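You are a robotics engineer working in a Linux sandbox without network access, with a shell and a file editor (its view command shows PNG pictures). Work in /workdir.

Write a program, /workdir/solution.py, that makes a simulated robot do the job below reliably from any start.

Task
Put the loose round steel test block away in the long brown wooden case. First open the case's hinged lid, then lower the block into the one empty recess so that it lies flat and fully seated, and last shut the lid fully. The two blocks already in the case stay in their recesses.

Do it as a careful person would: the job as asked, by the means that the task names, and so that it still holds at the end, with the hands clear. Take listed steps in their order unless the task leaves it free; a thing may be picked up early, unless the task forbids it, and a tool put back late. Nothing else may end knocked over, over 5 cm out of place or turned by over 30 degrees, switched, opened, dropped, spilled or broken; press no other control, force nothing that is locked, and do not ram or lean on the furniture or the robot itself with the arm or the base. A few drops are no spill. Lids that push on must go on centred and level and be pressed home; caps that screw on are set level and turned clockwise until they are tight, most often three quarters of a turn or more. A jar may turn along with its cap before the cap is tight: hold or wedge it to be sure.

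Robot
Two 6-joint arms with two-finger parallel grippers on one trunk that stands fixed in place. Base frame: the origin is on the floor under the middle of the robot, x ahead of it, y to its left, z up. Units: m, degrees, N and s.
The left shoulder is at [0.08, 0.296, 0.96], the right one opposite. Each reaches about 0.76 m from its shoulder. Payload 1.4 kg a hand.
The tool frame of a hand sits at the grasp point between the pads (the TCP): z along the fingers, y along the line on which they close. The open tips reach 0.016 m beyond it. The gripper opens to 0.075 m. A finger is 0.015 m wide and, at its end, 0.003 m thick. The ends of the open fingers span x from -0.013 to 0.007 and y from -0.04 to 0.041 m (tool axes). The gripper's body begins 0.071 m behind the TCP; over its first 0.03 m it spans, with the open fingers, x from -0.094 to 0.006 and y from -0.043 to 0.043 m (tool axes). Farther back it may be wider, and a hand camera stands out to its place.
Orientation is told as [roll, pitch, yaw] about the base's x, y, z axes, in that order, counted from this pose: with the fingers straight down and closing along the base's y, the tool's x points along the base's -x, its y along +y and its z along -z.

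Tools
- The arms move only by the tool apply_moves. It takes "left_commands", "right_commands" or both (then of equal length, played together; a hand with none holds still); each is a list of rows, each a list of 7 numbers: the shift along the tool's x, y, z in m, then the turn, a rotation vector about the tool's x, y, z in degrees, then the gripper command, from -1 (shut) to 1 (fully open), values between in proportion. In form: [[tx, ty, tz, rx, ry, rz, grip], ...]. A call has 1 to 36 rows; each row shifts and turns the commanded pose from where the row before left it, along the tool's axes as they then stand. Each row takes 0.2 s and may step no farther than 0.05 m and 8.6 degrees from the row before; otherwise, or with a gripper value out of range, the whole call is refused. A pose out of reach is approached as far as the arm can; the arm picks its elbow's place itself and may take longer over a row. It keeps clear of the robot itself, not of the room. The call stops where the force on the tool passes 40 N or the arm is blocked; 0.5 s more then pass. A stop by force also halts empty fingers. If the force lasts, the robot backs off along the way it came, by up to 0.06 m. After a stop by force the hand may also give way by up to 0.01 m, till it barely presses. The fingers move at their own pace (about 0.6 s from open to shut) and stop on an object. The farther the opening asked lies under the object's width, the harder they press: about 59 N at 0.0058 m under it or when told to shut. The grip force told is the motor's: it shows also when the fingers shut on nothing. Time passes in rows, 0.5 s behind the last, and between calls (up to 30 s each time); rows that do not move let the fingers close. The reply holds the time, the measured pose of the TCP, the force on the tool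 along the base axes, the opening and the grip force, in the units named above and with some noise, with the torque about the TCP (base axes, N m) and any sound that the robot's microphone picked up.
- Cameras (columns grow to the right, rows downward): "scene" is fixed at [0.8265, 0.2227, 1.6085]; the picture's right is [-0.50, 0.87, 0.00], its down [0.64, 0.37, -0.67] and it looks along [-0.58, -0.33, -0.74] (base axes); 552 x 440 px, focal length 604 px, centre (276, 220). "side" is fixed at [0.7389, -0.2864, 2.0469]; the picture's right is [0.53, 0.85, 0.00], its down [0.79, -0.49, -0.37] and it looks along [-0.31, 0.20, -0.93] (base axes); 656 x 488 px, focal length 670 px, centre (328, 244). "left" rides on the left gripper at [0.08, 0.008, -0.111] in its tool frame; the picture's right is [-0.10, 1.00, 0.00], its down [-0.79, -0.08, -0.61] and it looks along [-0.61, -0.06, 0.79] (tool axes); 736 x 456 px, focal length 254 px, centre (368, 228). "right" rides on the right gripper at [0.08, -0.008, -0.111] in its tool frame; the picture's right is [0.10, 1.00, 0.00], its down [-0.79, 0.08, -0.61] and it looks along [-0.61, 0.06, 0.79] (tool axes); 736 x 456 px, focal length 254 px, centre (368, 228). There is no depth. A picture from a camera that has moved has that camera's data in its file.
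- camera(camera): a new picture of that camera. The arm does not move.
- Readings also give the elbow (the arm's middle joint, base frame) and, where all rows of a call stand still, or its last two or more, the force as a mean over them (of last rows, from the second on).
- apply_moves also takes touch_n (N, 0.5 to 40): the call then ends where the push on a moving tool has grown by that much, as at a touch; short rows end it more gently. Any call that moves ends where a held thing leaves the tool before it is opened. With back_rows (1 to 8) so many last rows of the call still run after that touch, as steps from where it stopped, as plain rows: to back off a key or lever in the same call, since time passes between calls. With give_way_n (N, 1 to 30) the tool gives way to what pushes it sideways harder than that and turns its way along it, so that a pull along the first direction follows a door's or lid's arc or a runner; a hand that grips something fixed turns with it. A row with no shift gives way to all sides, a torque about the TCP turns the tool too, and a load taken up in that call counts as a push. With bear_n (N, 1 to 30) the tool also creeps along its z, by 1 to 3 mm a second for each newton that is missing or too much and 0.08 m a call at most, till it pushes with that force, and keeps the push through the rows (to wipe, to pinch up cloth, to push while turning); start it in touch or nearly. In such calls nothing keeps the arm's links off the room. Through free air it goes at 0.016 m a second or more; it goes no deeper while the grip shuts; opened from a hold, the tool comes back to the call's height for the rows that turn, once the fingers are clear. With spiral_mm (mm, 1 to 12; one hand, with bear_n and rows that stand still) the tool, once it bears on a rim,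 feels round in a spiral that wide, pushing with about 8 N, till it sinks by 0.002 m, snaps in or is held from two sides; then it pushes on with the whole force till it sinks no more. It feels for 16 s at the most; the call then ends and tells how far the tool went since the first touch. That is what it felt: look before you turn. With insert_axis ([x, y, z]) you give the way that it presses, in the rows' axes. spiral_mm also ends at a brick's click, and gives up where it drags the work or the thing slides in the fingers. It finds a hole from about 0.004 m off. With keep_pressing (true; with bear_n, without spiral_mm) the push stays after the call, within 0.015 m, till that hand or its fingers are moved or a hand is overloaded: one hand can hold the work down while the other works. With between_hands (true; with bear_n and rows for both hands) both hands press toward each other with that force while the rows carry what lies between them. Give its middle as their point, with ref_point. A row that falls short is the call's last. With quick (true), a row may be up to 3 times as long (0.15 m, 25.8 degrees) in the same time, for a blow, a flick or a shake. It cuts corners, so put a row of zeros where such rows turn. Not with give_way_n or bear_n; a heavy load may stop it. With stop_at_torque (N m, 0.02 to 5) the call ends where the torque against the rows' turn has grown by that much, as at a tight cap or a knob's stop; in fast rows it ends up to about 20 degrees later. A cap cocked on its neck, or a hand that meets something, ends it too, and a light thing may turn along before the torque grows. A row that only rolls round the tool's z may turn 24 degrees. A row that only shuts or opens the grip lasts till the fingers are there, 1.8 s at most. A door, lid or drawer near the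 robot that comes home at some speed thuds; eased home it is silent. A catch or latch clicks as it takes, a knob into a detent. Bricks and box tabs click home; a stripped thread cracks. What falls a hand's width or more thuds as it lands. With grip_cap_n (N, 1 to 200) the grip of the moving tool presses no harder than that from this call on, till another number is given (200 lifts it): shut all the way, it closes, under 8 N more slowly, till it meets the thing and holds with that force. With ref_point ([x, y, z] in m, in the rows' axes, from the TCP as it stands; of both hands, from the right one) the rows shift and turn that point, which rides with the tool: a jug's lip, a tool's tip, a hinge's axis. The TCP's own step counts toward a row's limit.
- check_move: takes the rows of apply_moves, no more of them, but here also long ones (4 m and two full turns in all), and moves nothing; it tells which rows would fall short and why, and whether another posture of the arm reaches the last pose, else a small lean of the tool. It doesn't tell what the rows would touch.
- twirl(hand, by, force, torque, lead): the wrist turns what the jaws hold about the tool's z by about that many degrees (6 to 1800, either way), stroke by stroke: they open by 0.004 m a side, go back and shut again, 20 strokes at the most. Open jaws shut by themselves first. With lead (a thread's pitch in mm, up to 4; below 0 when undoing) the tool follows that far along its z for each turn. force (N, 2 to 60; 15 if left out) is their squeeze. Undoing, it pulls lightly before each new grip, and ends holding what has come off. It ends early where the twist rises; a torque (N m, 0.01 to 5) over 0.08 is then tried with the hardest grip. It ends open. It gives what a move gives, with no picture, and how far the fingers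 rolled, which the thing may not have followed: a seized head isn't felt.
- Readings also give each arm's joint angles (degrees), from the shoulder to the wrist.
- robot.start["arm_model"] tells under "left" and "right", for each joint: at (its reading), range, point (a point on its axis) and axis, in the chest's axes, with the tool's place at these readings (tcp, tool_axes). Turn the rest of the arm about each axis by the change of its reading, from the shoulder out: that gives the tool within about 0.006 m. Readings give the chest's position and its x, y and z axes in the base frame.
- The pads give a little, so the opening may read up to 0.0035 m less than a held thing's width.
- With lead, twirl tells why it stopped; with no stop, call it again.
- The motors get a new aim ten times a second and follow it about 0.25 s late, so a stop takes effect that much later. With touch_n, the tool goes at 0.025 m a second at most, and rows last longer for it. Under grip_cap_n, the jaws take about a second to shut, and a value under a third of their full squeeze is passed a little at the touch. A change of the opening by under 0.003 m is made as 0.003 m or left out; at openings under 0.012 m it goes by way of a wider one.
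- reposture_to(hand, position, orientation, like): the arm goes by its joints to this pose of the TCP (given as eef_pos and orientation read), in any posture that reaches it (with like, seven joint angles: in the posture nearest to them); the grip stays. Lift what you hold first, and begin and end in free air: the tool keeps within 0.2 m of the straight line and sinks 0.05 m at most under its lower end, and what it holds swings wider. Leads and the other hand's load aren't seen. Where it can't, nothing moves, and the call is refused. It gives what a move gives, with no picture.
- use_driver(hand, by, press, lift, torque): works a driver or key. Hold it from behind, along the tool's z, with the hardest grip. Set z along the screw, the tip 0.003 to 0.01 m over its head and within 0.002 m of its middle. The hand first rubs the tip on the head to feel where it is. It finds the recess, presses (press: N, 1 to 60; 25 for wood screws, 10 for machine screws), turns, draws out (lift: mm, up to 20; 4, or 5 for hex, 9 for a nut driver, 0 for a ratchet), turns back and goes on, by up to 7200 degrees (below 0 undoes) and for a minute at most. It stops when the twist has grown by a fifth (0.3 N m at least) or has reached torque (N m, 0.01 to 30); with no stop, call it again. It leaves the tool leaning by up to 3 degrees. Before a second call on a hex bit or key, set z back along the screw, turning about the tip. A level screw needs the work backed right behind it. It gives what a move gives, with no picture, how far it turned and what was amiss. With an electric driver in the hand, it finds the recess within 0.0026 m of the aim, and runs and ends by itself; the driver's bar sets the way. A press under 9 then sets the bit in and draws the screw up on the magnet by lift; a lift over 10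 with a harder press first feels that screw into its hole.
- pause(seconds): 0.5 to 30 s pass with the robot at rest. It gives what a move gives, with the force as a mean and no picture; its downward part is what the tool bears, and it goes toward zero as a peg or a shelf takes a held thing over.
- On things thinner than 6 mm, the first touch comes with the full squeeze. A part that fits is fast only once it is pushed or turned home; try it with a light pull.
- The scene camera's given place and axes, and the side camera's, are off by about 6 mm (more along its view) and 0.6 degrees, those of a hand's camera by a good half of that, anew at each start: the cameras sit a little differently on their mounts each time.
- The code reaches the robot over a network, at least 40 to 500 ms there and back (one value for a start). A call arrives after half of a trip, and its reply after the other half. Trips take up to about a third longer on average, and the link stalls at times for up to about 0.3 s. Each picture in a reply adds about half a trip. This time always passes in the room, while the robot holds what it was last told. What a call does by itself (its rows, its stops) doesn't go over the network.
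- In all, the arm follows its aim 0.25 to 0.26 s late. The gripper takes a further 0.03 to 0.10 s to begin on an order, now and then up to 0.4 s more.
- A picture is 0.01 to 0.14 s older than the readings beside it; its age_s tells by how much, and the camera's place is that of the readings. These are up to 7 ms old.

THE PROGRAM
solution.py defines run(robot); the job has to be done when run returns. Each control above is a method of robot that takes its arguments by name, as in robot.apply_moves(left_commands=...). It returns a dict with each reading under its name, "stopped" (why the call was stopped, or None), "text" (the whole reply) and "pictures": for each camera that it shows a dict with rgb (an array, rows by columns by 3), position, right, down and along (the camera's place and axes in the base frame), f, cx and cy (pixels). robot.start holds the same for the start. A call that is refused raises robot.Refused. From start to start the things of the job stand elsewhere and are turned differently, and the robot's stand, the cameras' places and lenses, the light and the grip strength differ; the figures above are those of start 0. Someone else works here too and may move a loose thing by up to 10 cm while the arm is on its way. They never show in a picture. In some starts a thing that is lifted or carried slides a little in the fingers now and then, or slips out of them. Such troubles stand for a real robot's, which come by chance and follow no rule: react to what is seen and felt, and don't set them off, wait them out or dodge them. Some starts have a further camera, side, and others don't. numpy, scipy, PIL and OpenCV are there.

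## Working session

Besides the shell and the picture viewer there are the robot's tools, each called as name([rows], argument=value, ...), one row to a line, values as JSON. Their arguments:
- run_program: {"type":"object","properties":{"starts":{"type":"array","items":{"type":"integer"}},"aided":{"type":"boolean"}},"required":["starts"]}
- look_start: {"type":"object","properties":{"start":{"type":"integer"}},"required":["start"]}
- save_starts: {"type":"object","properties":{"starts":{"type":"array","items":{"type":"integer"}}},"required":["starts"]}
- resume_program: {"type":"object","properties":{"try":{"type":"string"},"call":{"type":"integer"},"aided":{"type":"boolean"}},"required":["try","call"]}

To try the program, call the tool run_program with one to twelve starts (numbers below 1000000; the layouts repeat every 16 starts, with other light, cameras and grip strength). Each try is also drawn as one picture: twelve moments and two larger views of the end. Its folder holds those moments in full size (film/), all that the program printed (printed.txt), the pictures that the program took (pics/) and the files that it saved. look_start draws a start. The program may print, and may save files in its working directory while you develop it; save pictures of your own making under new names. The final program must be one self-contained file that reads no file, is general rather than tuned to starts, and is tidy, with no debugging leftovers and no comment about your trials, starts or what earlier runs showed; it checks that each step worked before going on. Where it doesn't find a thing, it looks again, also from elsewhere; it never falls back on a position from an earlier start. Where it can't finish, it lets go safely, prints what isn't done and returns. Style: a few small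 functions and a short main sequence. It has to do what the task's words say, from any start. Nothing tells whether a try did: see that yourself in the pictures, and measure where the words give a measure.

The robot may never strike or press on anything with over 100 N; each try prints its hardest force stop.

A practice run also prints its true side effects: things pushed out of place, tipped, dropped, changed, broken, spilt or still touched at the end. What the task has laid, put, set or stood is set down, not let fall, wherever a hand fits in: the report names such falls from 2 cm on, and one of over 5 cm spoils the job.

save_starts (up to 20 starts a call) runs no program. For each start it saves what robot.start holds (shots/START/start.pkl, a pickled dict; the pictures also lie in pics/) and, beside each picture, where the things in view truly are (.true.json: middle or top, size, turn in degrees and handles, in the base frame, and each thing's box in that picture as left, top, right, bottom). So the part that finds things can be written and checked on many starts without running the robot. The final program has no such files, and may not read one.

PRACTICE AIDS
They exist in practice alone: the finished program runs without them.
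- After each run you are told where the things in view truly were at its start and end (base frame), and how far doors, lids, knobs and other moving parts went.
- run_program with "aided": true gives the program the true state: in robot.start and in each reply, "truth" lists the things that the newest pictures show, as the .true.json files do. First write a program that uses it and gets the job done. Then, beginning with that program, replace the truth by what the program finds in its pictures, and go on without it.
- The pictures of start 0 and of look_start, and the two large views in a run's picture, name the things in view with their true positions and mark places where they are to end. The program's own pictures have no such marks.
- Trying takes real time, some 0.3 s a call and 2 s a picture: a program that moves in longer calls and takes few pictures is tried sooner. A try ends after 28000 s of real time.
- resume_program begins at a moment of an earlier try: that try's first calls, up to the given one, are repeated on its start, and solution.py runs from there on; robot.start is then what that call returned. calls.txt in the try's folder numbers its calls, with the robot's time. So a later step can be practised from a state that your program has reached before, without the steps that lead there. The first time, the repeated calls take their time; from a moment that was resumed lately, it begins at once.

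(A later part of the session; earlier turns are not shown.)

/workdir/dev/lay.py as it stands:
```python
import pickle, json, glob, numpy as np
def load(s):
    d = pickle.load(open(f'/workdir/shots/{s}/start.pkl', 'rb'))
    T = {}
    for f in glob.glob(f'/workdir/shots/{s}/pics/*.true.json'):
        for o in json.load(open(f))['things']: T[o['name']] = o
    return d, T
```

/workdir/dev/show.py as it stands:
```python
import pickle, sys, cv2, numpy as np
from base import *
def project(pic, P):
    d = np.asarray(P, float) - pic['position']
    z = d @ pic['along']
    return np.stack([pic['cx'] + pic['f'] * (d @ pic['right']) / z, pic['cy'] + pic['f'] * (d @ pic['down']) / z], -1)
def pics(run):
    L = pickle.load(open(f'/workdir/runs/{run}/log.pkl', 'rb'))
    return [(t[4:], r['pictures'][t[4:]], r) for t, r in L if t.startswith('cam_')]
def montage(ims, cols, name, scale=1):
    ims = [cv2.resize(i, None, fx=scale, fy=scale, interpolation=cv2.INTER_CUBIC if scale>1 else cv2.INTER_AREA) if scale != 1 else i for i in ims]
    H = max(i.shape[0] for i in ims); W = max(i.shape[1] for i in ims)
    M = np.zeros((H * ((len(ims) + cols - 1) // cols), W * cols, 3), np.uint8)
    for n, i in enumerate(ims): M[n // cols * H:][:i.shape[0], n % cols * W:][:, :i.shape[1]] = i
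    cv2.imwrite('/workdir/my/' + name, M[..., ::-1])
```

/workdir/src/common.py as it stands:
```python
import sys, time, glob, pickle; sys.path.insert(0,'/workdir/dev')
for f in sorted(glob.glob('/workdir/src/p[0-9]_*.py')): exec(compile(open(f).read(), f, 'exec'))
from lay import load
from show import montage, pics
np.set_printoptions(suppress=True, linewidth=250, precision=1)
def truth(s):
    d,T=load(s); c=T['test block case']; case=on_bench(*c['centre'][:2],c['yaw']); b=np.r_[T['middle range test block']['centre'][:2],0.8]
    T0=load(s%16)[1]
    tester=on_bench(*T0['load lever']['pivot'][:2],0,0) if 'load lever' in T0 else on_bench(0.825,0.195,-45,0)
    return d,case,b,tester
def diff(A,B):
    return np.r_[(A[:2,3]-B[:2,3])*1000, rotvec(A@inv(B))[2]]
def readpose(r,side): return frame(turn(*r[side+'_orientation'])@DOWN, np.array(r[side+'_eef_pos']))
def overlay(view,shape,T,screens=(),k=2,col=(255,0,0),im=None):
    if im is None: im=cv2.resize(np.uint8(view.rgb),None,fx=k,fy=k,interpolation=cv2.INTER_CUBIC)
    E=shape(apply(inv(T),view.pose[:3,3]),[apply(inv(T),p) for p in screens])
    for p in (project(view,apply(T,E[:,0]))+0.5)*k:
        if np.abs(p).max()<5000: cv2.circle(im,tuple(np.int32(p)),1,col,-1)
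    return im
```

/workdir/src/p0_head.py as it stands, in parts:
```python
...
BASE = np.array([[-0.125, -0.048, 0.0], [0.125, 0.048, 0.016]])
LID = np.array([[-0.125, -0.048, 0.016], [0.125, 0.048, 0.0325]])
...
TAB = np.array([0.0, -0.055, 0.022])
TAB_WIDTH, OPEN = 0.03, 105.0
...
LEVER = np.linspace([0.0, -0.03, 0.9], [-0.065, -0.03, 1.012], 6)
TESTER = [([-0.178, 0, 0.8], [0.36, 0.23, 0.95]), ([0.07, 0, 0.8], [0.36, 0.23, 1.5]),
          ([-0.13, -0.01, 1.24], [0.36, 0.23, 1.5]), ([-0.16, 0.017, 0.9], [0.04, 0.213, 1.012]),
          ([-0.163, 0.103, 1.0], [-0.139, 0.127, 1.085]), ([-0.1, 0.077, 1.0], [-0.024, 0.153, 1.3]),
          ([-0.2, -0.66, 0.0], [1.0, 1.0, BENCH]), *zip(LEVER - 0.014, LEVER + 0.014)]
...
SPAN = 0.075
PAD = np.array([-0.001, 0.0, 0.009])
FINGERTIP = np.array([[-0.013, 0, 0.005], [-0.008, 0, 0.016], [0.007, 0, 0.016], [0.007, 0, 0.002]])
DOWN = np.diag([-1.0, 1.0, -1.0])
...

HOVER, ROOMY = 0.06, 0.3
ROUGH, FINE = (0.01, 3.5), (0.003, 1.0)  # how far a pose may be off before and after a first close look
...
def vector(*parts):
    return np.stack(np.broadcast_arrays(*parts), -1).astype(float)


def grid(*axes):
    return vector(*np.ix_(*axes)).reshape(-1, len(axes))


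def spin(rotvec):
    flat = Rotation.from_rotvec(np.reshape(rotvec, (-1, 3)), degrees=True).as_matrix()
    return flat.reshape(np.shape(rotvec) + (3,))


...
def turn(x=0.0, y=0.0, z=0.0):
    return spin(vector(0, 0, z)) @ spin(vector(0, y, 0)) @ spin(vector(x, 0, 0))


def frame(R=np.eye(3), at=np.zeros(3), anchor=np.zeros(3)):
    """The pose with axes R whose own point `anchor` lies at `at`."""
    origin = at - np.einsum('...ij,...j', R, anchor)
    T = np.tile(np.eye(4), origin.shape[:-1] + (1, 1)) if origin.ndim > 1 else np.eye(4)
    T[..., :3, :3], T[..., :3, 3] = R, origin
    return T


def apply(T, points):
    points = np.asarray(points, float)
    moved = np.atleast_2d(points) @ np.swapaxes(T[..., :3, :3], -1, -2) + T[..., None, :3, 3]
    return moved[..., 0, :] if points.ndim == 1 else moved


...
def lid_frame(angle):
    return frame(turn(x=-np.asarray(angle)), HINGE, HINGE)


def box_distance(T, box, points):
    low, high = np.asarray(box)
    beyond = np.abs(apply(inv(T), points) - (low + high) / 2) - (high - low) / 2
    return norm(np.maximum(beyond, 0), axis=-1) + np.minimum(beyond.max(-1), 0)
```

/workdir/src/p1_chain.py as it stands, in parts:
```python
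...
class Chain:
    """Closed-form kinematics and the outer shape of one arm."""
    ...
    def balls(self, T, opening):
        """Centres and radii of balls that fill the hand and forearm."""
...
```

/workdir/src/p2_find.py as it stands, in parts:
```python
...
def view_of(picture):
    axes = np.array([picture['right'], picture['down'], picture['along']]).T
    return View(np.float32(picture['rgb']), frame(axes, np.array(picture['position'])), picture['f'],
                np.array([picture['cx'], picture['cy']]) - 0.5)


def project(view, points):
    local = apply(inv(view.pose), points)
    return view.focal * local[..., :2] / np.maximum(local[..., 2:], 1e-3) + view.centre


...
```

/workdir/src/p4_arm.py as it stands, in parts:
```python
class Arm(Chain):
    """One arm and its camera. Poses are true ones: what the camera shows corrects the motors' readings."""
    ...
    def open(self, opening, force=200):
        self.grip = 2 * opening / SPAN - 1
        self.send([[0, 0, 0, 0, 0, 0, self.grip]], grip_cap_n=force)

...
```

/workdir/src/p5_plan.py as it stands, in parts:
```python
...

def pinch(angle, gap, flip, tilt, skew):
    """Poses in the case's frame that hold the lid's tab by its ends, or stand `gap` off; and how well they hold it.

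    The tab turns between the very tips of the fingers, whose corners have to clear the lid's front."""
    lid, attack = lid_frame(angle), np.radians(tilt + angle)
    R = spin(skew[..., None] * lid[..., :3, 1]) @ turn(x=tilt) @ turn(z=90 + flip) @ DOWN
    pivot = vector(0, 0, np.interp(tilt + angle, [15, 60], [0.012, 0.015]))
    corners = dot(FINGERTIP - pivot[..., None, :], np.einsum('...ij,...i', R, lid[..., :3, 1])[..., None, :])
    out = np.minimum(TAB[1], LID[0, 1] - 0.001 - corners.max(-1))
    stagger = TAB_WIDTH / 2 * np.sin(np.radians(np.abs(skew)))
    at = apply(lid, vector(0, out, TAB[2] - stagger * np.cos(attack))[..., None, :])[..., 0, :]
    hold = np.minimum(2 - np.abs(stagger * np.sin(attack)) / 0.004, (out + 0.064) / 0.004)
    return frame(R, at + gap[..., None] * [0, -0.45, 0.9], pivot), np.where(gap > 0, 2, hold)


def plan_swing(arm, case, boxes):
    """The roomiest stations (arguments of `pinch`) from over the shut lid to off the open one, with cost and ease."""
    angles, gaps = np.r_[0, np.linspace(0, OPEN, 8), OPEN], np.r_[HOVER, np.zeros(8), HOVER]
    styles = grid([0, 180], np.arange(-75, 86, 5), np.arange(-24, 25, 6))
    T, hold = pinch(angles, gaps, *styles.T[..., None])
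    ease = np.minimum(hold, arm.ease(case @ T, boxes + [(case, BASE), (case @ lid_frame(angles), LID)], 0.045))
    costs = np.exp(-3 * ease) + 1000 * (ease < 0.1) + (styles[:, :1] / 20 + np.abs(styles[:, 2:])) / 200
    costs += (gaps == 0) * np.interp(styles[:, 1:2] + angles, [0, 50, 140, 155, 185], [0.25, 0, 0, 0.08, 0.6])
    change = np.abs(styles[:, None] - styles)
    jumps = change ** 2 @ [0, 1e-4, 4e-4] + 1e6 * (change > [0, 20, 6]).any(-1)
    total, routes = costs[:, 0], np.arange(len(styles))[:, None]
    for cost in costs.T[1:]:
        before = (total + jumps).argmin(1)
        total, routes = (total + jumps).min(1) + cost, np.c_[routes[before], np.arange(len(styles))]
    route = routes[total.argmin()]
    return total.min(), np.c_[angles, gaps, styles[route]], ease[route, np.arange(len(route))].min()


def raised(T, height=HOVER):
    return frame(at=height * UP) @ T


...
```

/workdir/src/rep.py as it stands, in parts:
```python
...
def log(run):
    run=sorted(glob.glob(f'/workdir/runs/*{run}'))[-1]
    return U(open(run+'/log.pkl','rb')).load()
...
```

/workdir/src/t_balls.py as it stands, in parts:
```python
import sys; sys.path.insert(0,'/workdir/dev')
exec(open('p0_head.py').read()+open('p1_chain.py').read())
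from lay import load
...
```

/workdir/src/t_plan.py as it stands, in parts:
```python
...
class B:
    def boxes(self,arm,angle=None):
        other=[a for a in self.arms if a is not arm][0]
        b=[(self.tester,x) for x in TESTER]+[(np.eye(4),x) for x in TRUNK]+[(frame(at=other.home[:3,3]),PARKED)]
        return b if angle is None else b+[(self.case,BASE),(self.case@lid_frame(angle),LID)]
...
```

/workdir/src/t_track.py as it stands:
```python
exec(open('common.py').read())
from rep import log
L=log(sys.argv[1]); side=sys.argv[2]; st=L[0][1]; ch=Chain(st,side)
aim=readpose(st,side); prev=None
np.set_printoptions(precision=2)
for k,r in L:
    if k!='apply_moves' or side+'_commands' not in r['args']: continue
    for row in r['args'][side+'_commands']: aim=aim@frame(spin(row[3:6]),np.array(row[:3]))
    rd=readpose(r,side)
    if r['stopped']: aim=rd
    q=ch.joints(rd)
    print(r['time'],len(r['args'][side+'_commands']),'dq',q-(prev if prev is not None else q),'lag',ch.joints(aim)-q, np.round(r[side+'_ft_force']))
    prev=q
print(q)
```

run_program(starts=[1,2,10,5], aided=true)

```text
start 1: the program ran to its end; ended at 111 s after 61 calls; force stops 0; side effects: none; picture: runs/016_start1/film.png
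truly, at the start (base frame, m): block case lid middle [0.569, -0.037, 0.828], turned to -0.0 degrees (shut 0.0, open 105.0); middle range test block middle [0.352, 0.025, 0.806], turned 111.0 degrees; block case top [0.569, -0.037, 0.807], turned -79.0 degrees; load lever middle [0.466, 0.261, 0.942], turned to -0.0 degrees (shut 0.0, open 60.0); handwheel middle [0.425, 0.4, 1.009], turned to -0.0 degrees (shut -1350.0, open 1560.0); anvil middle [0.428, 0.4, 1.129], slid to -0.0 (shut -0.03, open 0.035); test block case middle [0.569, -0.037, 0.808], turned -79.0 degrees; magnifying glass middle [0.63, -0.27, 0.809], turned 5.0 degrees
truly, at the end (base frame, m): block case lid middle [0.569, -0.038, 0.828], turned to -0.0 degrees (shut 0.0, open 105.0); middle range test block middle [0.352, 0.025, 0.806], turned 111.0 degrees; block case top [0.569, -0.037, 0.807], turned -79.0 degrees; test block case middle [0.569, -0.037, 0.808], turned -79.0 degrees; handwheel middle [0.425, 0.4, 1.009], turned to -0.0 degrees (shut -1350.0, open 1560.0); load lever middle [0.466, 0.261, 0.942], turned to -0.0 degrees (shut 0.0, open 60.0); magnifying glass middle [0.63, -0.27, 0.809], turned 5.0 degrees; anvil middle [0.428, 0.4, 1.129], slid to -0.0 (shut -0.03, open 0.035); pass tray middle [0.85, 0.08, 0.83], turned -90.0 degrees; reject tray middle [0.85, -0.21, 0.83], turned -90.0 degrees; spanner middle [0.875, 0.062, 0.808], turned -90.0 degrees
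truly, parts that move: block case lid turns from 0 (shut) to 105 (open) degrees: -0 at the start, -0 to 105 on the way, -0 at the end; load lever turns from 0 (shut) to 60 (open) degrees: -0 at the start, -0 to -0 on the way, -0 at the end; handwheel turns from -1350 (shut) to 1560 (open) degrees: -0 at the start, -0 to -0 on the way, -0 at the end; anvil slides from -30 (shut) to 35 (open) mm: -0 at the start, -0 to -0 on the way, -0 at the end
right 0.0 [45. 45. 45. 45. 45. 50. 50. 50. 50. 60.] [0. 0. 0. 0. 0. 0. 0. 0. 0. 0.] 0.85
14 -0:(0.1,-1.2) q0.92 0.0298 99:(0.7,-0.4) q0.69
14 105:(0.5,1.7) q0.77 0.0298 2:(0.4,1.8) q0.88
14 0:(-0.0,-1.2) q0.92 0.0298 99:(0.7,-0.2) q0.70
14 105:(0.5,1.1) q0.78 0.0298 2:(0.5,1.2) q0.88
t 110.6

start 2: the program ran to its end; ended at 145 s after 73 calls; force stops 0; side effects: none; picture: runs/016_start2/film.png
truly, at the start (base frame, m): block case lid middle [0.488, -0.13, 0.828], turned to -0.0 degrees (shut 0.0, open 105.0); middle range test block middle [0.581, 0.139, 0.806], turned 115.0 degrees; block case top [0.487, -0.131, 0.807], turned 130.0 degrees; test block case middle [0.487, -0.131, 0.808], turned 130.0 degrees; magnifying glass middle [0.531, -0.346, 0.809], turned -40.0 degrees
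truly, at the end (base frame, m): block case lid middle [0.487, -0.131, 0.828], turned to -0.0 degrees (shut 0.0, open 105.0); middle range test block middle [0.581, 0.139, 0.806], turned 115.0 degrees; block case top [0.487, -0.131, 0.807], turned 130.0 degrees; test block case middle [0.487, -0.131, 0.808], turned 130.0 degrees; magnifying glass middle [0.531, -0.346, 0.809], turned -40.0 degrees; load lever middle [0.797, 0.209, 0.942], turned to -0.0 degrees (shut 0.0, open 60.0); reject tray middle [0.729, -0.459, 0.83], turned -135.0 degrees; pass tray middle [0.934, -0.254, 0.83], turned -135.0 degrees; spanner middle [0.939, -0.284, 0.808], turned -135.0 degrees
truly, parts that move: block case lid turns from 0 (shut) to 105 (open) degrees: -0 at the start, -0 to 105 on the way, -0 at the end; load lever turns from 0 (shut) to 60 (open) degrees: -0 at the start, -0 to -0 on the way, -0 at the end
right 180.0 [-30. -15. -20. -15. -15. -10. -15. -15. -15. -15.] [0. 0. 0. 0. 0. 0. 0. 0. 0. 0.] 1.06
14 -0:(-4.9,-5.8) q1.00 0.0297 d: stopped in row 31 (right hand): the held thing left 
14 105:(0.7,0.5) q0.72 0.0297 -0:(-2.4,3.0) q1.00
14 2:(-3.9,2.5) q0.99 0.0294 97:(-3.7,-1.3) q0.91
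14 105:(-2.2,-0.0) q0.72 0.0297 -0:(-2.6,2.3) q0.99
t 145.2

start 10: the program ran to its end; ended at 120 s after 79 calls; force stops 0; side effects: none; picture: runs/016_start10/film.png
truly, at the start (base frame, m): block case lid middle [0.553, -0.11, 0.828], turned to -0.0 degrees (shut 0.0, open 105.0); middle range test block middle [0.454, 0.065, 0.806], turned -63.0 degrees; block case top [0.553, -0.11, 0.807], turned 25.0 degrees; handwheel middle [0.475, 0.35, 1.009], turned to -0.0 degrees (shut -1350.0, open 1560.0); anvil middle [0.478, 0.35, 1.129], slid to -0.0 (shut -0.03, open 0.035); load lever middle [0.516, 0.211, 0.942], turned to -0.0 degrees (shut 0.0, open 60.0); test block case middle [0.553, -0.11, 0.808], turned 25.0 degrees
truly, at the end (base frame, m): block case lid middle [0.553, -0.11, 0.828], turned to -0.0 degrees (shut 0.0, open 105.0); middle range test block middle [0.454, 0.065, 0.806], turned -63.0 degrees; block case top [0.552, -0.11, 0.807], turned 25.0 degrees; test block case middle [0.552, -0.11, 0.808], turned 25.0 degrees; magnifying glass middle [0.72, -0.287, 0.809], turned 5.0 degrees; handwheel middle [0.475, 0.35, 1.009], turned to -0.0 degrees (shut -1350.0, open 1560.0); anvil middle [0.478, 0.35, 1.129], slid to -0.0 (shut -0.03, open 0.035); load lever middle [0.516, 0.211, 0.942], turned to -0.0 degrees (shut 0.0, open 60.0); reject tray middle [0.94, -0.227, 0.83], turned -90.0 degrees; spanner middle [1.005, -0.226, 0.807], turned -88.0 degrees; pass tray middle [0.94, 0.063, 0.83], turned -90.0 degrees
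truly, parts that move: block case lid turns from 0 (shut) to 105 (open) degrees: -0 at the start, -0 to 105 on the way, -0 at the end; handwheel turns from -1350 (shut) to 1560 (open) degrees: -0 at the start, -0 to -0 on the way, -0 at the end; anvil slides from -30 (shut) to 35 (open) mm: -0 at the start, -0 to -0 on the way, -0 at the end; load lever turns from 0 (shut) to 60 (open) degrees: -0 at the start, -0 to -0 on the way, -0 at the end
right 0.0 [ 20.  30.  20.  15.   5. -10. -25. -45. -65. -70.] [-18. -12. -12. -18. -18. -18. -18. -24. -24. -24.] 0.56
14 -0:(-2.9,-6.5) q0.78 0.0298 102:(-2.5,-6.1) q0.80
14 105:(0.1,-5.4) q0.83 0.0288 3:(-1.1,-3.4) q0.81
14 -0:(-2.5,-5.5) q0.80 0.0298 101:(-0.5,-3.1) q0.83
14 104:(-0.3,-2.3) q0.77 0.0286 1:(-1.3,-2.2) q0.80
t 120.0

start 5: the program ran to its end; ended at 104 s after 65 calls; force stops 0; side effects: none; picture: runs/016_start5/film.png
truly, at the start (base frame, m): block case lid middle [0.631, 0.015, 0.828], turned to -0.0 degrees (shut 0.0, open 105.0); middle range test block middle [0.441, -0.043, 0.806], turned 119.0 degrees; block case top [0.631, 0.015, 0.807], turned -143.0 degrees; load lever middle [0.516, 0.211, 0.942], turned to -0.0 degrees (shut 0.0, open 60.0); handwheel middle [0.475, 0.35, 1.009], turned to -0.0 degrees (shut -1350.0, open 1560.0); anvil middle [0.478, 0.35, 1.129], slid to -0.0 (shut -0.03, open 0.035); hardness tester power switch middle [0.378, 0.293, 1.371], turned to 10.0 degrees (shut -10.0, open 10.0); test block case middle [0.631, 0.015, 0.808], turned -143.0 degrees
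truly, at the end (base frame, m): block case lid middle [0.631, 0.016, 0.828], turned to -0.0 degrees (shut 0.0, open 105.0); middle range test block middle [0.441, -0.043, 0.806], turned 119.0 degrees; block case top [0.632, 0.015, 0.807], turned -143.0 degrees; test block case middle [0.632, 0.015, 0.808], turned -143.0 degrees; load lever middle [0.516, 0.211, 0.942], turned to -0.0 degrees (shut 0.0, open 60.0); handwheel middle [0.475, 0.35, 1.009], turned to -0.0 degrees (shut -1350.0, open 1560.0); anvil middle [0.478, 0.35, 1.129], slid to -0.0 (shut -0.03, open 0.035); pass tray middle [0.94, 0.1, 0.83], turned -90.0 degrees; magnifying glass middle [0.72, -0.25, 0.809], turned 5.0 degrees; spanner middle [0.965, 0.082, 0.808], turned -90.0 degrees; spanner middle [1.005, 0.084, 0.807], turned -90.0 degrees
truly, parts that move: block case lid turns from 0 (shut) to 105 (open) degrees: -0 at the start, -0 to 105 on the way, -0 at the end; load lever turns from 0 (shut) to 60 (open) degrees: -0 at the start, -0 to -0 on the way, -0 at the end; handwheel turns from -1350 (shut) to 1560 (open) degrees: -0 at the start, -0 to -0 on the way, -0 at the end; anvil slides from -30 (shut) to 35 (open) mm: -0 at the start, -0 to -0 on the way, -0 at the end; hardness tester power switch turns from -10 (shut) to 10 (open) degrees: 10 at the start, 10 to 10 on the way, 10 at the end
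left 0.0 [50. 45. 30. 35. 45. 60. 65. 65. 70. 75.] [18. 18. 12.  6.  0.  0.  0.  0. -6.  0.] 0.39
14 -0:(0.2,-2.8) q0.54 0.0294 : stopped in row 30 (left hand): the held thing left th
14 105:(-1.1,2.0) q0.94 0.0297 : stopped in row 31 (left hand): the held thing left th
14 -0:(-0.0,-4.1) q0.52 0.0294 : stopped in row 28 (left hand): the held thing left th
14 105:(-0.9,1.6) q0.92 0.0297 : stopped in row 31 (left hand): the held thing left th
t 103.7
```

```bash
cd /workdir/src; python3 rep.py 016_start2 | head -34 | cut -c1-110; echo; python3 t_track.py 016_start2 right | sed -n 4,17p | cut -c1-130;  python3 rep.py 016_start5 4 6 7 8 10 11 | head -24| cut -c1-110; python3 t_track.py 016_start5 left | sed -n 4,12p | cut -c1-130
```

```text
find_tester [825.7 190.3 -45.9] 0.61
find_case [ 485.  -143.3  130. ] 0.0 0.74
find_block [586.2 133.5   0. ] 0.82
  grip 0.0499 0.0
plan_route right [0.9 0.8 0.9]
 fit#4 case 1.00 n476 [ 6.1 12.2 -6.9] [-2.4  1.3  0.6]
  move 2 err [-0.1  0.3 -1.1] [-0.4  0.2 -0.1] F [-4.5, -2.1, 0.1]
 fit#5 case 0.98 n548 [-1.4  0.3  3.4] [ 0.2 -0.7  0.4]
  move 2 err [ 0.1 -0.  -0.8] [-0.4 -0.  -0. ] F [5.7, 1.3, 1.4]
 fit#6 case 1.00 n544 [-0.3 -0.   0.6] [-0.  -0.   0.1]
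  move 0 err [ 0.4  0.  -1.3] [-0.3 -0.  -0.1] F [5.7, 1.3, 1.4]
  grip 0.0297 15.3
 fit#7 case 1.00 n549 [ 0.1 -0.1  0.1] [0.1 0.  0. ]
   !! 47.3 stopped in row 31 (right hand): the held thing left the tool; the commanded pose is now the measure
  grip 0.0499 0.0
  move 1 err [-0.9 -0.7 -1.2] [0.1 0.1 0.1] F [-5.4, -2.1, -2.7]
 fit#8 case 0.60 n319 [-0.1 -1.  -2.1] [ 0.   0.4 -0.1]
  move 4 err [0.6 0.4 3.9] [-0.1 -0.3  0.1] F [-1.0, -1.3, -2.0]
 fit#9 case 0.61 n330 [ 0.  -0.7  0.3] [-0.1  0.1 -0.2]
  move 4 err [-0.5  0.4 -1. ] [ 0.   0.5 -0. ] F [-3.7, -1.2, -1.9]
 fit#10 case 0.72 n331 [-0.8  1.5 -0. ] [0.1 0.1 0.1]
  move 0 err [ 0.3 -1.1 -1. ] [-0.1  0.4 -0.1] F [-3.7, -1.2, -1.9]
  grip 0.0297 15.4
 fit#11 case 0.72 n335 [-0.2  0.1  0.3] [-0.   0.   0.2]
   !! 77.8 None ['heard: thud']
 fit#12 case 1.00 n528 [ 1.2 -0.1  1.2] [-0.  -0.5  0.1]
  grip 0.0497 0.0
  move 1 err [ 0.8 -1.  -3.4] [ 0.3 -0.  -0.6] F [9.6, 4.9, 1.5]
 fit#13 case 1.00 n625 [ 3.3 -1.6 -0.2] [-0.1 -0.5 -0.7]
  move 4 err [-1.1  0.8  1.4] [-0.1  0.2  0.1] F [3.6, 2.3, 0.5]
 fit#14 case 0.98 n537 [-2.3  1.5  1.4] [ 0.2 -0.1  0.7]
  move 4 err [ 0.2 -1.1  1. ] [-0.1 -0.  -0. ] F [1.9, 1.7, -2.0]
 fit#15 case 1.00 n543 [ 0.8 -1.7  0.8] [-0.1  0.  -0. ]
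  move 0 err [-0.6  0.6  0.2] [-0.1 -0.1 -0. ] F [1.9, 1.7, -2.0]

25.7 25 dq [ 21.68  60.52 -50.38 -40.93  -9.33 -16.08] lag [ 0.02  0.95 -0.71 -0.4  -0.5  -0.5 ] [-1.  0.  1.]
28.9 7 dq [  1.5   15.06 -18.45  16.05   4.42  -0.96] lag [ 0.34  1.37 -1.43  0.92  0.59 -0.06] [ 0. -1.  2.]
30.4 2 dq [ 0.44  0.98 -1.57  1.18  0.89  0.56] lag [ 0.2   0.81 -0.58  0.31  0.26  0.26] [-4. -2.  0.]
33.0 3 dq [ 0.16  1.58 -1.04  2.17  0.71 -0.54] lag [ 0.22  1.38 -1.26  0.95  0.54 -0.23] [ 2.  0. -0.]
34.4 1 dq [ 0.12  0.82 -0.98  0.8   0.64  0.07] lag [ 0.1   1.14 -0.97  0.79  0.19 -0.3 ] [6. 1. 1.]
38.0 1 dq [-0.03  0.66 -0.96  0.56 -0.18 -0.24] lag [ 0.12  0.48 -0.01  0.23  0.37 -0.07] [-4. -3. -0.]
47.3 32 dq [ -4.76 -35.95  38.17  -2.63  -1.24  -4.4 ] lag [0. 0. 0. 0. 0. 0.] [-0. -0. -0.]
48.7 1 dq [-0.02  0.01 -0.02  0.    0.02  0.08] lag [ 0.02 -0.01  0.02 -0.   -0.02 -0.08] [-0.  1.  0.]
51.2 8 dq [  0.23   2.02 -14.07  12.4   -0.07  -0.  ] lag [ 0.28  1.04 -1.09  0.74  0.05  0.26] [-5. -2. -3.]
54.7 8 dq [ -0.99  -3.98  14.41 -10.32  -0.04  -0.78] lag [-0.11 -0.57 -0.03  0.07 -0.33 -0.29] [6. 2. 1.]
56.0 2 dq [-0.07 -0.19  0.26  0.64 -0.16 -0.13] lag [-0.04 -0.38 -0.08  0.28 -0.36 -0.17] [-0.  0. -0.]
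57.5 2 dq [ 0.02  0.75  0.26 -1.15 -0.16  0.03] lag [-0.06  0.58 -0.33  0.13 -0.19 -0.2 ] [4. 3. 2.]
59.1 3 dq [ 0.08 -0.76 -0.96  1.16  0.31  0.03] lag [-0.14 -0.83 -0.51  0.33  0.18 -0.23] [-1. -1. -2.]
61.5 3 dq [-0.43 -1.36  6.16 -4.88 -0.09 -0.22] lag [-0.32 -0.59  0.24 -0.11 -0.44 -0.34] [8. 3. 2.]
find_tester [545.7 232.3   0.2] 0.74
find_case [ 635.    10.  -143.5] 0.0 0.91
find_block [445.2 -46.1   0. ] 0.95
  grip 0.05 0.1
plan_route left [0.8 0.5 0.5]
 fit#4 case 0.82 n285 [-4.  -1.5 12.4] [-1.3 -3.7  0.9]
   !! 25.1 None ['the left forearm leant on something, up to 9 N']
  move 4 err [-0.4 -0.2  0.3] [0.1 0.3 0. ] F [-3.4, 1.5, 0.3]
 fit#5 case 0.67 n249 [-2.3 -4.   0.3] [-0.7 -0.5  0.3]
  move 1 err [0.3 1.3 0.1] [ 0.1 -0.2 -0.1] F [-5.4, 3.4, 0.7]
 fit#6 case 0.56 n188 [-0.3 -0.3  0.6] [0.4 0.2 0. ]
  move 1 err [ 0.8 -0.3  1.1] [-0.  -0.1  0.2] F [-6.3, 3.5, -0.5]
  grip 0.0294 14.6
 fit#7 case 0.54 n196 [-0.  -0.1 -0.2] [-0.2 -0.1 -0. ]
   !! 38.9 stopped in row 30 (left hand): the held thing left the tool; the commanded pose is now the measured
  grip 0.05 0.1
  move 1 err [-1.  -0.2 -0.5] [ 0.2  0.  -0.5] F [7.0, -3.2, -1.3]
 fit#8 case 0.96 n585 [-0.   4.7  6.7] [-0.4  0.4  0.4]
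  move 4 err [-2.6 -0.6 -4.5] [ 0.5  0.5 -0.4] F [10.2, -4.0, -0.3]
 fit#9 case 0.99 n643 [-0.6 -3.6  0.8] [ 0.3  0.1 -1. ]
  move 2 err [ 0.  -0.3  0.2] [-0.1 -0.1  0.1] F [-6.2, 4.1, -0.5]
 fit#10 case 0.95 n671 [ 0.6 -0.4 -1.6] [ 0.2  0.1 -0.2]
  move 1 err [-0.7 -0.3  0.4] [0.1 0.2 0.1] F [-5.5, 3.3, -0.1]
  grip 0.0297 15.2
22.9 31 dq [ 21.41  52.76 -24.13 -83.16 -14.39 -33.91] lag [-0.13  0.59 -0.46 -0.22 -0.25 -0.19] [-2.  0.  1.]
25.1 6 dq [ 2.71  5.26 -0.44 -4.69  4.93  1.76] lag [ 0.22  0.68 -0.18 -0.54  0.35  0.28] [-5.  3.  2.]
26.1 2 dq [ 0.    0.04  0.96 -0.94 -0.08 -0.01] lag [ 0.22  0.73 -0.02  0.06  0.44  0.29] [-4.  3.  2.]
27.1 2 dq [ 0.05  0.04 -0.98  1.22  0.11  0.07] lag [ 0.18  0.69 -0.56  0.22  0.47  0.22] [-3.  2.  0.]
28.6 3 dq [ 1.2   3.11 -1.26 -1.97  1.87  0.79] lag [ 0.27  0.78 -0.82 -0.25  0.42  0.5 ] [-5.  3.  1.]
29.9 2 dq [ 0.26  0.07 -0.93  1.23  0.39  0.27] lag [ 0.23  0.7  -0.63  0.45  0.24  0.41] [-6.  4. -0.]
32.0 1 dq [-0.01  0.01 -0.01  0.05 -0.09 -0.01] lag [ 0.24  0.69 -0.62  0.4   0.33  0.42] [-4.  2.  2.]
38.9 30 dq [ -0.79  12.22 -33.85   5.17 -17.15  19.87] lag [0. 0. 0. 0. 0. 0.] [10. -4.  1.]
39.9 1 dq [-0.14 -0.03  0.02 -0.01  0.06 -0.01] lag [ 0.14  0.03 -0.02  0.01 -0.06  0.01] [ 3. -1. -0.]
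```

View /workdir/runs/016_start5/film.png

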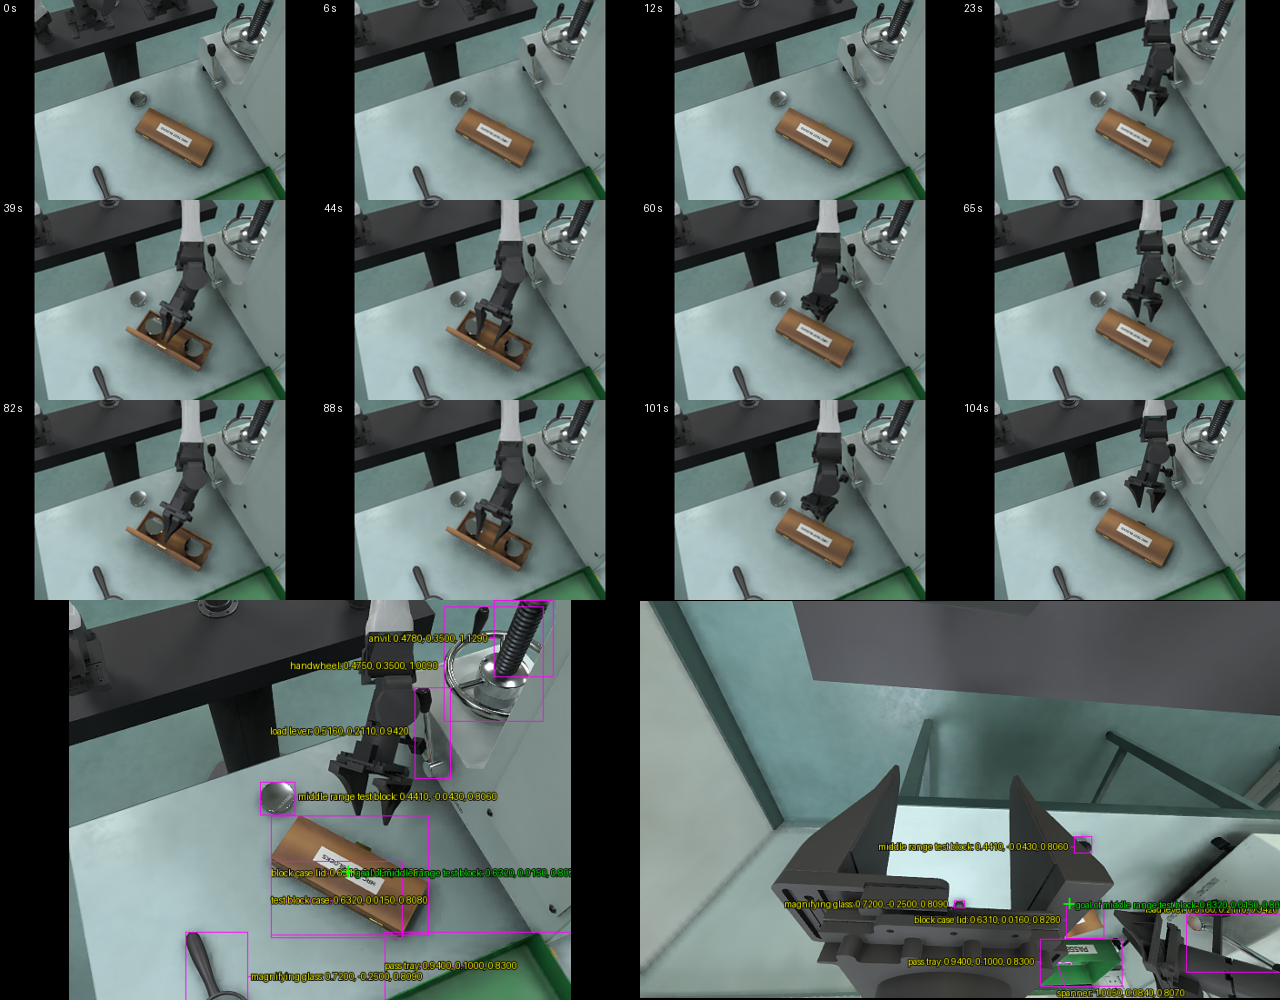

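```bash
cd /workdir/src; ls ../runs/016_start5/film; cat > t_lev.py <<'E'
exec(open('common.py').read())
from rep import log
L=log('016_start5'); st=L[0][1]; ch=Chain(st,'left'); d,case,b,tester=truth(5)
for k,r in L:
    if k!='apply_moves' or 'left_commands' not in r['args'] or not 20<r['time']<66: continue
    T=readpose(r,'left'); c,rad=ch.balls(T,0.05)
    D=np.array([box_distance(tester,bx,c)-rad for bx in TESTER[:6]+TESTER[7:]]); i,j=np.unravel_index(D.argmin(),D.shape)
    if r['time']<33 or r['time']>55: print(r['time'],'box',i,'ball',j-len(c),round(D.min()*1000),c[j]*1000, [l for l in r['text'].split('\n') if 'leant' in l])
n=0; ims=[]
for k,r in L:
    if k=='apply_moves' and r['time']==22.9: T=readpose(r,'left')
import json
f=sorted(glob.glob('/workdir/runs/016_start5/film/*'))
print(f[3]); im=cv2.imread(f[3])[...,::-1].copy(); print(im.shape)
V=view_of(st['pictures']['scene']); c,rad=ch.balls(T,0.05); k=3
im=cv2.resize(im,(V.rgb.shape[1]*k,V.rgb.shape[0]*k),interpolation=cv2.INTER_CUBIC)
for p,rr in list(zip(c,rad))[-15:]+[(q,0.014) for q in apply(tester,LEVER)]:
    cv2.circle(im,tuple(np.int32(project(V,p)*k)),int(rr*V.focal*k/apply(inv(V.pose),p)[2]),(255,0,0),1)
montage([im[:800,800:]],1,'rep.png')
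E
python3 t_lev.py
```

```text
00_0s.png
01_6s.png
02_12s.png
03_23s.png
04_39s.png
05_44s.png
06_60s.png
07_65s.png
08_82s.png
09_88s.png
10_101s.png
11_104s.png
22.9 box 7 ball -12 1 [495.2 195.8 898.1] []
25.1 box 6 ball -12 21 [493.4 176.3 866.5] ['the left forearm leant on something, up to 9 N']
26.1 box 11 ball -4 24 [ 430.1  137.8 1031. ] []
27.1 box 6 ball -12 22 [492.4 176.2 865.8] []
28.6 box 11 ball -4 32 [ 434.4  126.1 1018. ] []
29.9 box 6 ball -12 34 [493.9 163.4 852.8] []
32.0 box 6 ball -12 34 [493.9 163.5 852.7] []
59.8 box 7 ball -12 15 [502.8 158.  908.8] []
60.8 box 7 ball -12 15 [502.3 158.1 908.1] []
62.8 box 7 ball -12 12 [482.1 190.5 901. ] []
65.2 box 6 ball -12 24 [489.6 175.4 867.5] []
/workdir/runs/016_start5/film/03_23s.png
(400, 640, 3)
```

View /workdir/my/rep.png

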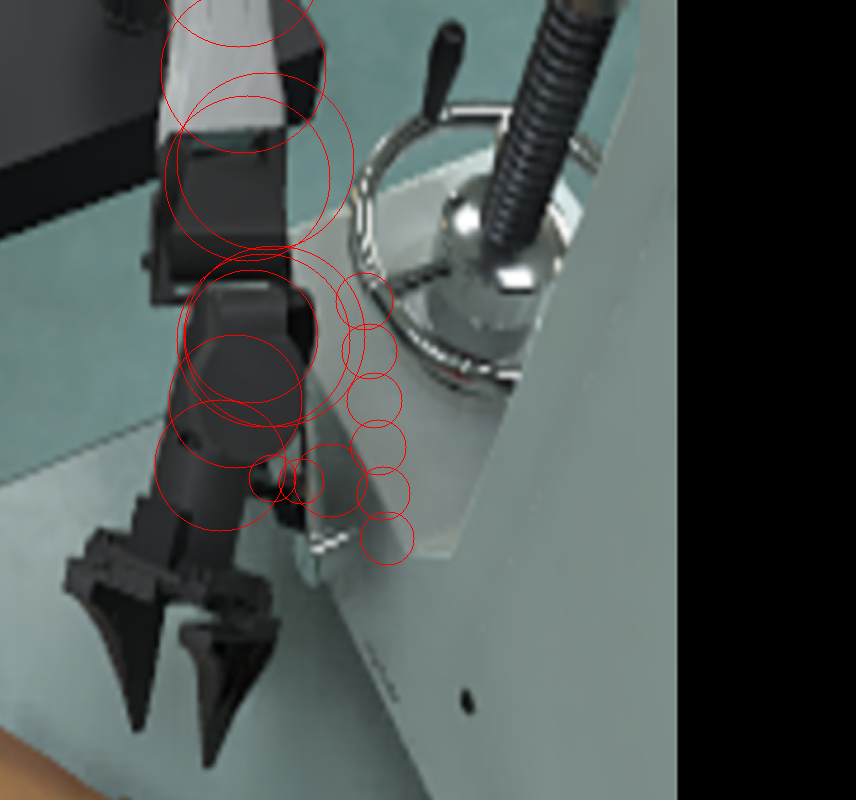

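```bash
cd /workdir/src; cat > t_lev2.py <<'E'
exec(open('t_lev.py').read().split("for k,r in L:\n    if k!=")[0])
for k,r in L:
    if k=='apply_moves' and r['time']==22.9: T=readpose(r,'left')
im=cv2.imread('/workdir/runs/016_start5/film/03_23s.png')[...,::-1].copy()
V=view_of(st['pictures']['scene']); c,rad=ch.balls(T,0.05); k=3
s=400/V.rgb.shape[0]; V=V._replace(focal=V.focal*s,centre=np.array([319.5,199.5]))
im=cv2.resize(im,None,fx=k,fy=k,interpolation=cv2.INTER_CUBIC)
for p,rr in list(zip(c,rad))[-15:]+[(q,0.014) for q in apply(tester,LEVER)]:
    cv2.circle(im,tuple(np.int32(project(V,p)*k)),int(rr*V.focal*k/apply(inv(V.pose),p)[2]),(255,0,0),1)
side=[r['pictures']['side']['rgb'] for k,r in L if k=='cam_side'][0]
montage([im[:720,900:1500],cv2.resize(side,None,fx=1.4,fy=1.4)],2,'rep.png')
D=np.array([box_distance(tester,bx,c)-rad for bx in TESTER[:6]+TESTER[7:]])
print((D[:,-15:].min(0)*1000).round(), D[:,-15:].argmin(0)); print(c[-9:]*1000)
E
python3 t_lev2.py
```

```text
[ 52.  36.  21.   1.  10.  32. 163. 133. 113.  84.  60.  24.  55.  34.  56.] [ 9 10 11  7  8  8  2  2  3  3 11 11 11 11 11]
[[ 218.4  239.2 1177.6]
 [ 260.8  223.  1155.7]
 [ 303.3  206.7 1133.8]
 [ 345.7  190.5 1111.9]
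 [ 388.2  174.2 1090. ]
 [ 430.6  158.  1068.2]
 [ 459.1  147.1 1107.8]
 [ 508.2  128.3 1054.8]
 [ 525.3  121.8 1078.6]]
```

View /workdir/my/rep.png

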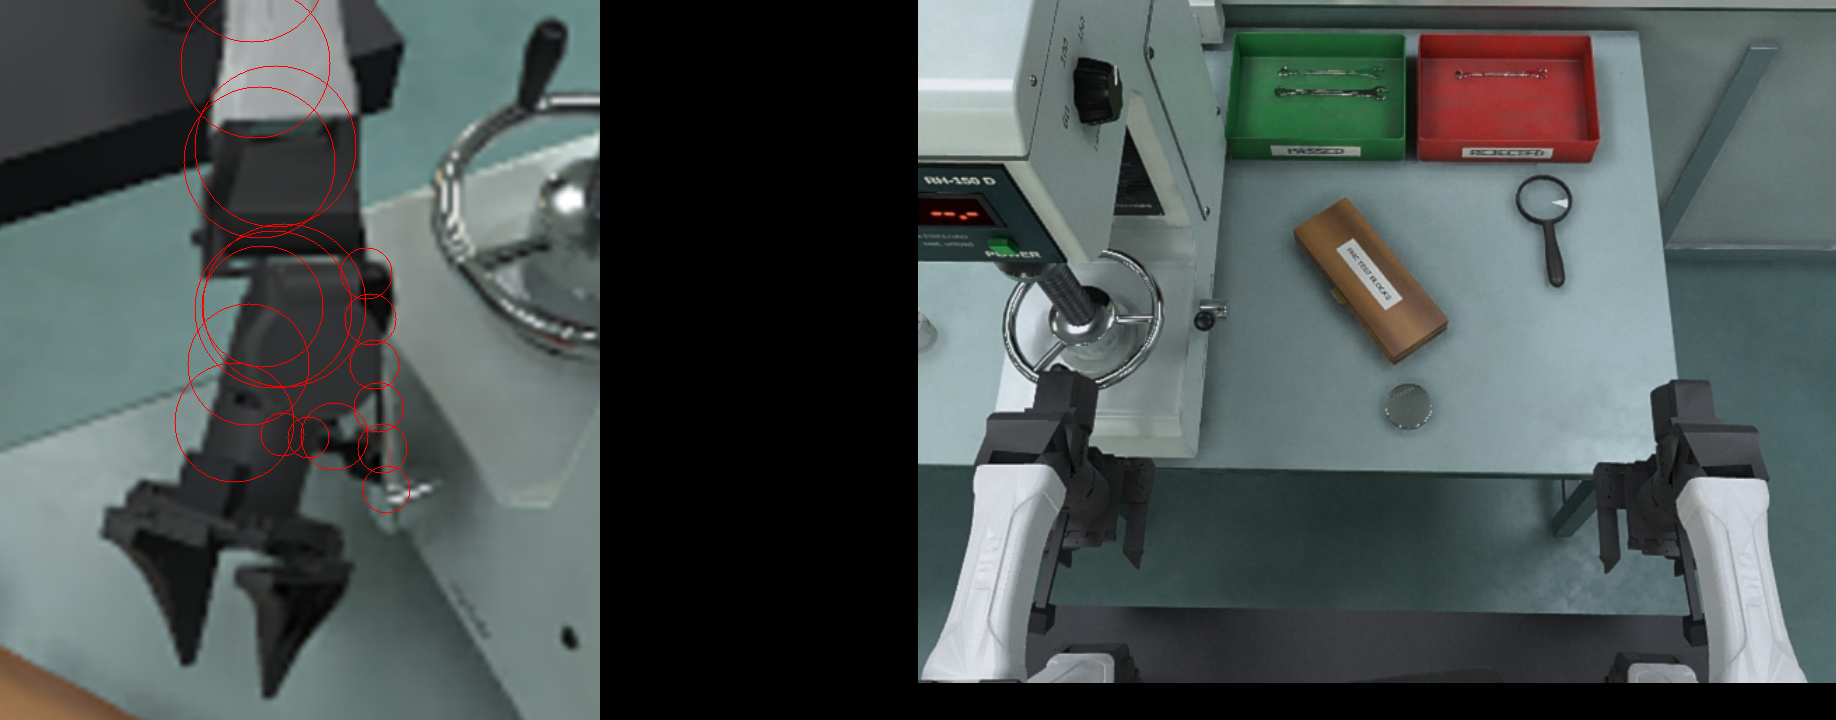

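```bash
cd /workdir/src; python3 - <<'E'
s=open('p5_plan.py').read()
old=s[s.index("def pinch("):s.index("def raised")]
new='''def pinch(angle, gap, flip, tilt, skew):
    """Poses in the case's frame that hold the lid's tab by its ends, or stand `gap` above; and how well they hold it.

    The tab turns between the very tips of the fingers, whose corners have to clear the lid's front."""
    lid, attack = lid_frame(angle), np.radians(tilt + angle)
    R = spin(skew[..., None] * lid[..., :3, 1]) @ turn(x=tilt) @ turn(z=90 + flip) @ DOWN
    inward = np.einsum('...ij,...i', R, lid[..., :3, 1])
    out = np.minimum(TAB[1], LID[0, 1] - 0.001 - (inward @ (FINGERTIP - TIP).T).max(-1))
    stagger = TAB_WIDTH / 2 * np.sin(np.radians(np.abs(skew)))
    at = apply(lid, vector(0, out, TAB[2] - stagger * np.cos(attack))[..., None, :])[..., 0, :]
    hold = np.minimum(2 - np.abs(stagger * np.sin(attack)) / 0.004, (out + 0.064) / 0.004)
    return frame(R, at + vector(0, -0.01 * (gap > 0) * np.minimum(gap / NEAR, 1), gap), TIP), np.where(gap > 0, 2, hold)


def plan_swing(arm, case, boxes):
    """The roomiest stations (arguments of `pinch`) from above the shut lid to above the open one, with cost and ease."""
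    angles, gaps = np.r_[0, 0, np.linspace(0, OPEN, 12), OPEN, OPEN], np.r_[HOVER, NEAR, np.zeros(12), NEAR, HOVER]
    styles = grid([0, 180], np.arange(-75, 86, 5), np.arange(-24, 25, 6))
    T, hold = pinch(angles, gaps, *styles.T[..., None])
    ease = np.minimum(hold, arm.ease(case @ T, boxes + [(case, BASE), (case @ lid_frame(angles), LID)], 0.045))
    twist = np.interp(styles[:, 1:2] + angles, [0, 50, 140, 155, 185], [0.2, 0, 0, 0.06, 0.5]) + np.abs(styles[:, 2:]) / 150
    costs = np.exp(np.where(gaps == HOVER, 1, 0) - 3 * ease) + 1000 * (ease < 0.1) + twist * (gaps == 0)
    change = np.abs(styles[:, None] - styles)
    jumps = change ** 2 @ [0, 2e-4, 6e-4] + 1e6 * (change > [0, 15, 6]).any(-1)
    total, routes = costs[:, 0], np.arange(len(styles))[:, None]
    for cost in costs.T[1:]:
        before = (total + jumps).argmin(1)
        total, routes = (total + jumps).min(1) + cost, np.c_[routes[before], np.arange(len(styles))]
    route = routes[total.argmin()]
    return total.min(), np.c_[angles, gaps, styles[route]], ease[route, np.arange(len(route))]


'''
s=s.replace(old,new).replace("-0.01 * (gap > 0) * np.minimum(gap / NEAR, 1)","-0.6 * np.minimum(gap, NEAR)")
open('p5_plan.py','w').write(s)
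s=open('p0_head.py').read()
s=s.replace("PAD = np.array([-0.001, 0.0, 0.009])","PAD, TIP = np.array([-0.001, 0.0, 0.009]), np.array([0.0, 0.0, 0.015])").replace("HOVER, ROOMY = 0.06, 0.3","HOVER, NEAR, ROOMY = 0.06, 0.018, 0.3")
open('p0_head.py','w').write(s)
E
cat > t_sw.py <<'E'
exec(open('t_plan.py').read().split('for s in range')[0])
for s in map(int,sys.argv[1:]):
    d,case,b,tester=truth(s); t=time.time(); r=R(); r.start=d
    W=B(); W.case,W.tester=case,tester; W.arms=[Arm(r,x) for x in ('right','left')]
    (c,st,e),arm=min(((plan_swing(a,case,W.boxes(a)),a) for a in W.arms),key=lambda p:p[0][0])
    f=lambda v:' '.join(str(int(round(x))) for x in v)
    print(s,arm.side[0],round(c,2),int(st[0,2]),'|',f(st[:,3]),'|',f(st[:,4]) if st[:,4].any() else '','|',f(e*10),round(time.time()-t))
E
(python3 t_sw.py 0 1 2 3 4 5 6 7 > o1.txt 2>&1 & python3 t_sw.py 8 9 10 11 12 13 14 15 > o2.txt 2>&1; wait); cat o1.txt o2.txt
```

```text
0 r 0.07 0 | 50 50 50 45 40 35 35 35 35 35 35 35 35 35 35 35 |  | 20 20 16 20 20 20 20 20 20 20 20 20 20 20 20 20 2
1 r 0.3 0 | 45 45 45 45 45 45 45 45 45 50 55 55 55 55 60 65 |  | 20 20 15 20 20 20 20 20 20 20 20 20 17 14 18 19 2
2 r 1.17 180 | -30 -25 -20 -20 -20 -20 -15 -15 -15 -15 -15 -15 -15 -15 -15 -15 |  | 18 17 10 14 15 16 12 14 16 18 20 20 20 20 20 20 2
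3 l 0.17 0 | 45 45 45 45 45 45 45 45 45 45 45 45 45 50 55 60 |  | 20 20 15 20 20 20 20 20 20 20 20 18 15 17 20 20 2
4 l 0.19 0 | 45 45 45 45 45 45 45 45 45 45 50 50 50 50 55 60 |  | 20 20 15 20 20 20 20 20 20 20 20 19 17 15 19 19 1
5 l 2.78 0 | 20 25 40 25 30 35 40 45 55 60 65 65 65 70 75 80 | 24 24 18 12 6 0 0 0 0 0 0 0 0 0 -6 -6 | 9 11 10 6 4 3 6 8 13 15 13 12 9 9 14 16 1
6 r 0.47 0 | 45 45 45 45 45 50 50 55 60 60 60 60 60 60 70 75 |  | 20 20 15 20 20 20 20 20 20 20 19 16 14 11 19 19 1
7 r 0.09 0 | 45 45 45 45 45 45 45 45 45 45 45 45 40 35 35 35 |  | 20 20 15 20 20 20 20 20 20 20 20 20 20 20 20 20 2
8 r 0.32 0 | 45 45 45 45 45 45 45 45 50 50 55 55 55 55 60 65 |  | 20 20 15 20 20 20 20 20 20 20 20 18 15 12 17 18 2
9 r 0.26 180 | 30 30 30 35 35 35 35 35 35 35 35 35 35 35 40 45 |  | 16 18 15 19 18 18 17 17 17 17 17 16 16 16 17 15 2
10 r 3.21 0 | 15 15 20 15 15 15 10 0 -10 -20 -30 -40 -50 -65 -70 -75 | -24 -18 -12 -12 -12 -18 -18 -18 -18 -18 -18 -24 -24 -24 -24 -24 | 18 16 10 11 9 11 11 11 11 11 9 9 9 6 9 7 2
11 l 0.26 0 | 45 45 45 45 45 45 45 45 45 50 50 50 50 50 60 65 |  | 20 20 15 20 20 20 20 20 20 20 20 17 13 10 19 20 2
12 r 0.24 0 | 45 45 45 45 45 45 45 45 45 50 50 50 50 50 55 60 |  | 20 20 15 20 20 20 20 20 20 20 20 18 14 11 16 17 2
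13 r 0.23 0 | 45 45 45 45 45 45 50 50 50 50 50 50 50 50 60 65 |  | 20 20 15 20 20 20 20 20 19 18 17 16 15 14 19 18 2
14 l 0.55 0 | 55 50 45 50 55 60 65 65 65 65 65 60 60 55 65 70 | 0 0 0 0 0 0 0 0 0 0 0 0 0 -6 -6 -6 | 18 17 15 17 18 19 19 20 19 18 17 13 11 11 18 18 2
15 r 0.54 0 | 45 45 45 45 45 45 50 55 55 60 60 60 60 65 70 75 |  | 20 20 15 20 20 20 20 20 20 20 18 15 12 12 17 18 2
```

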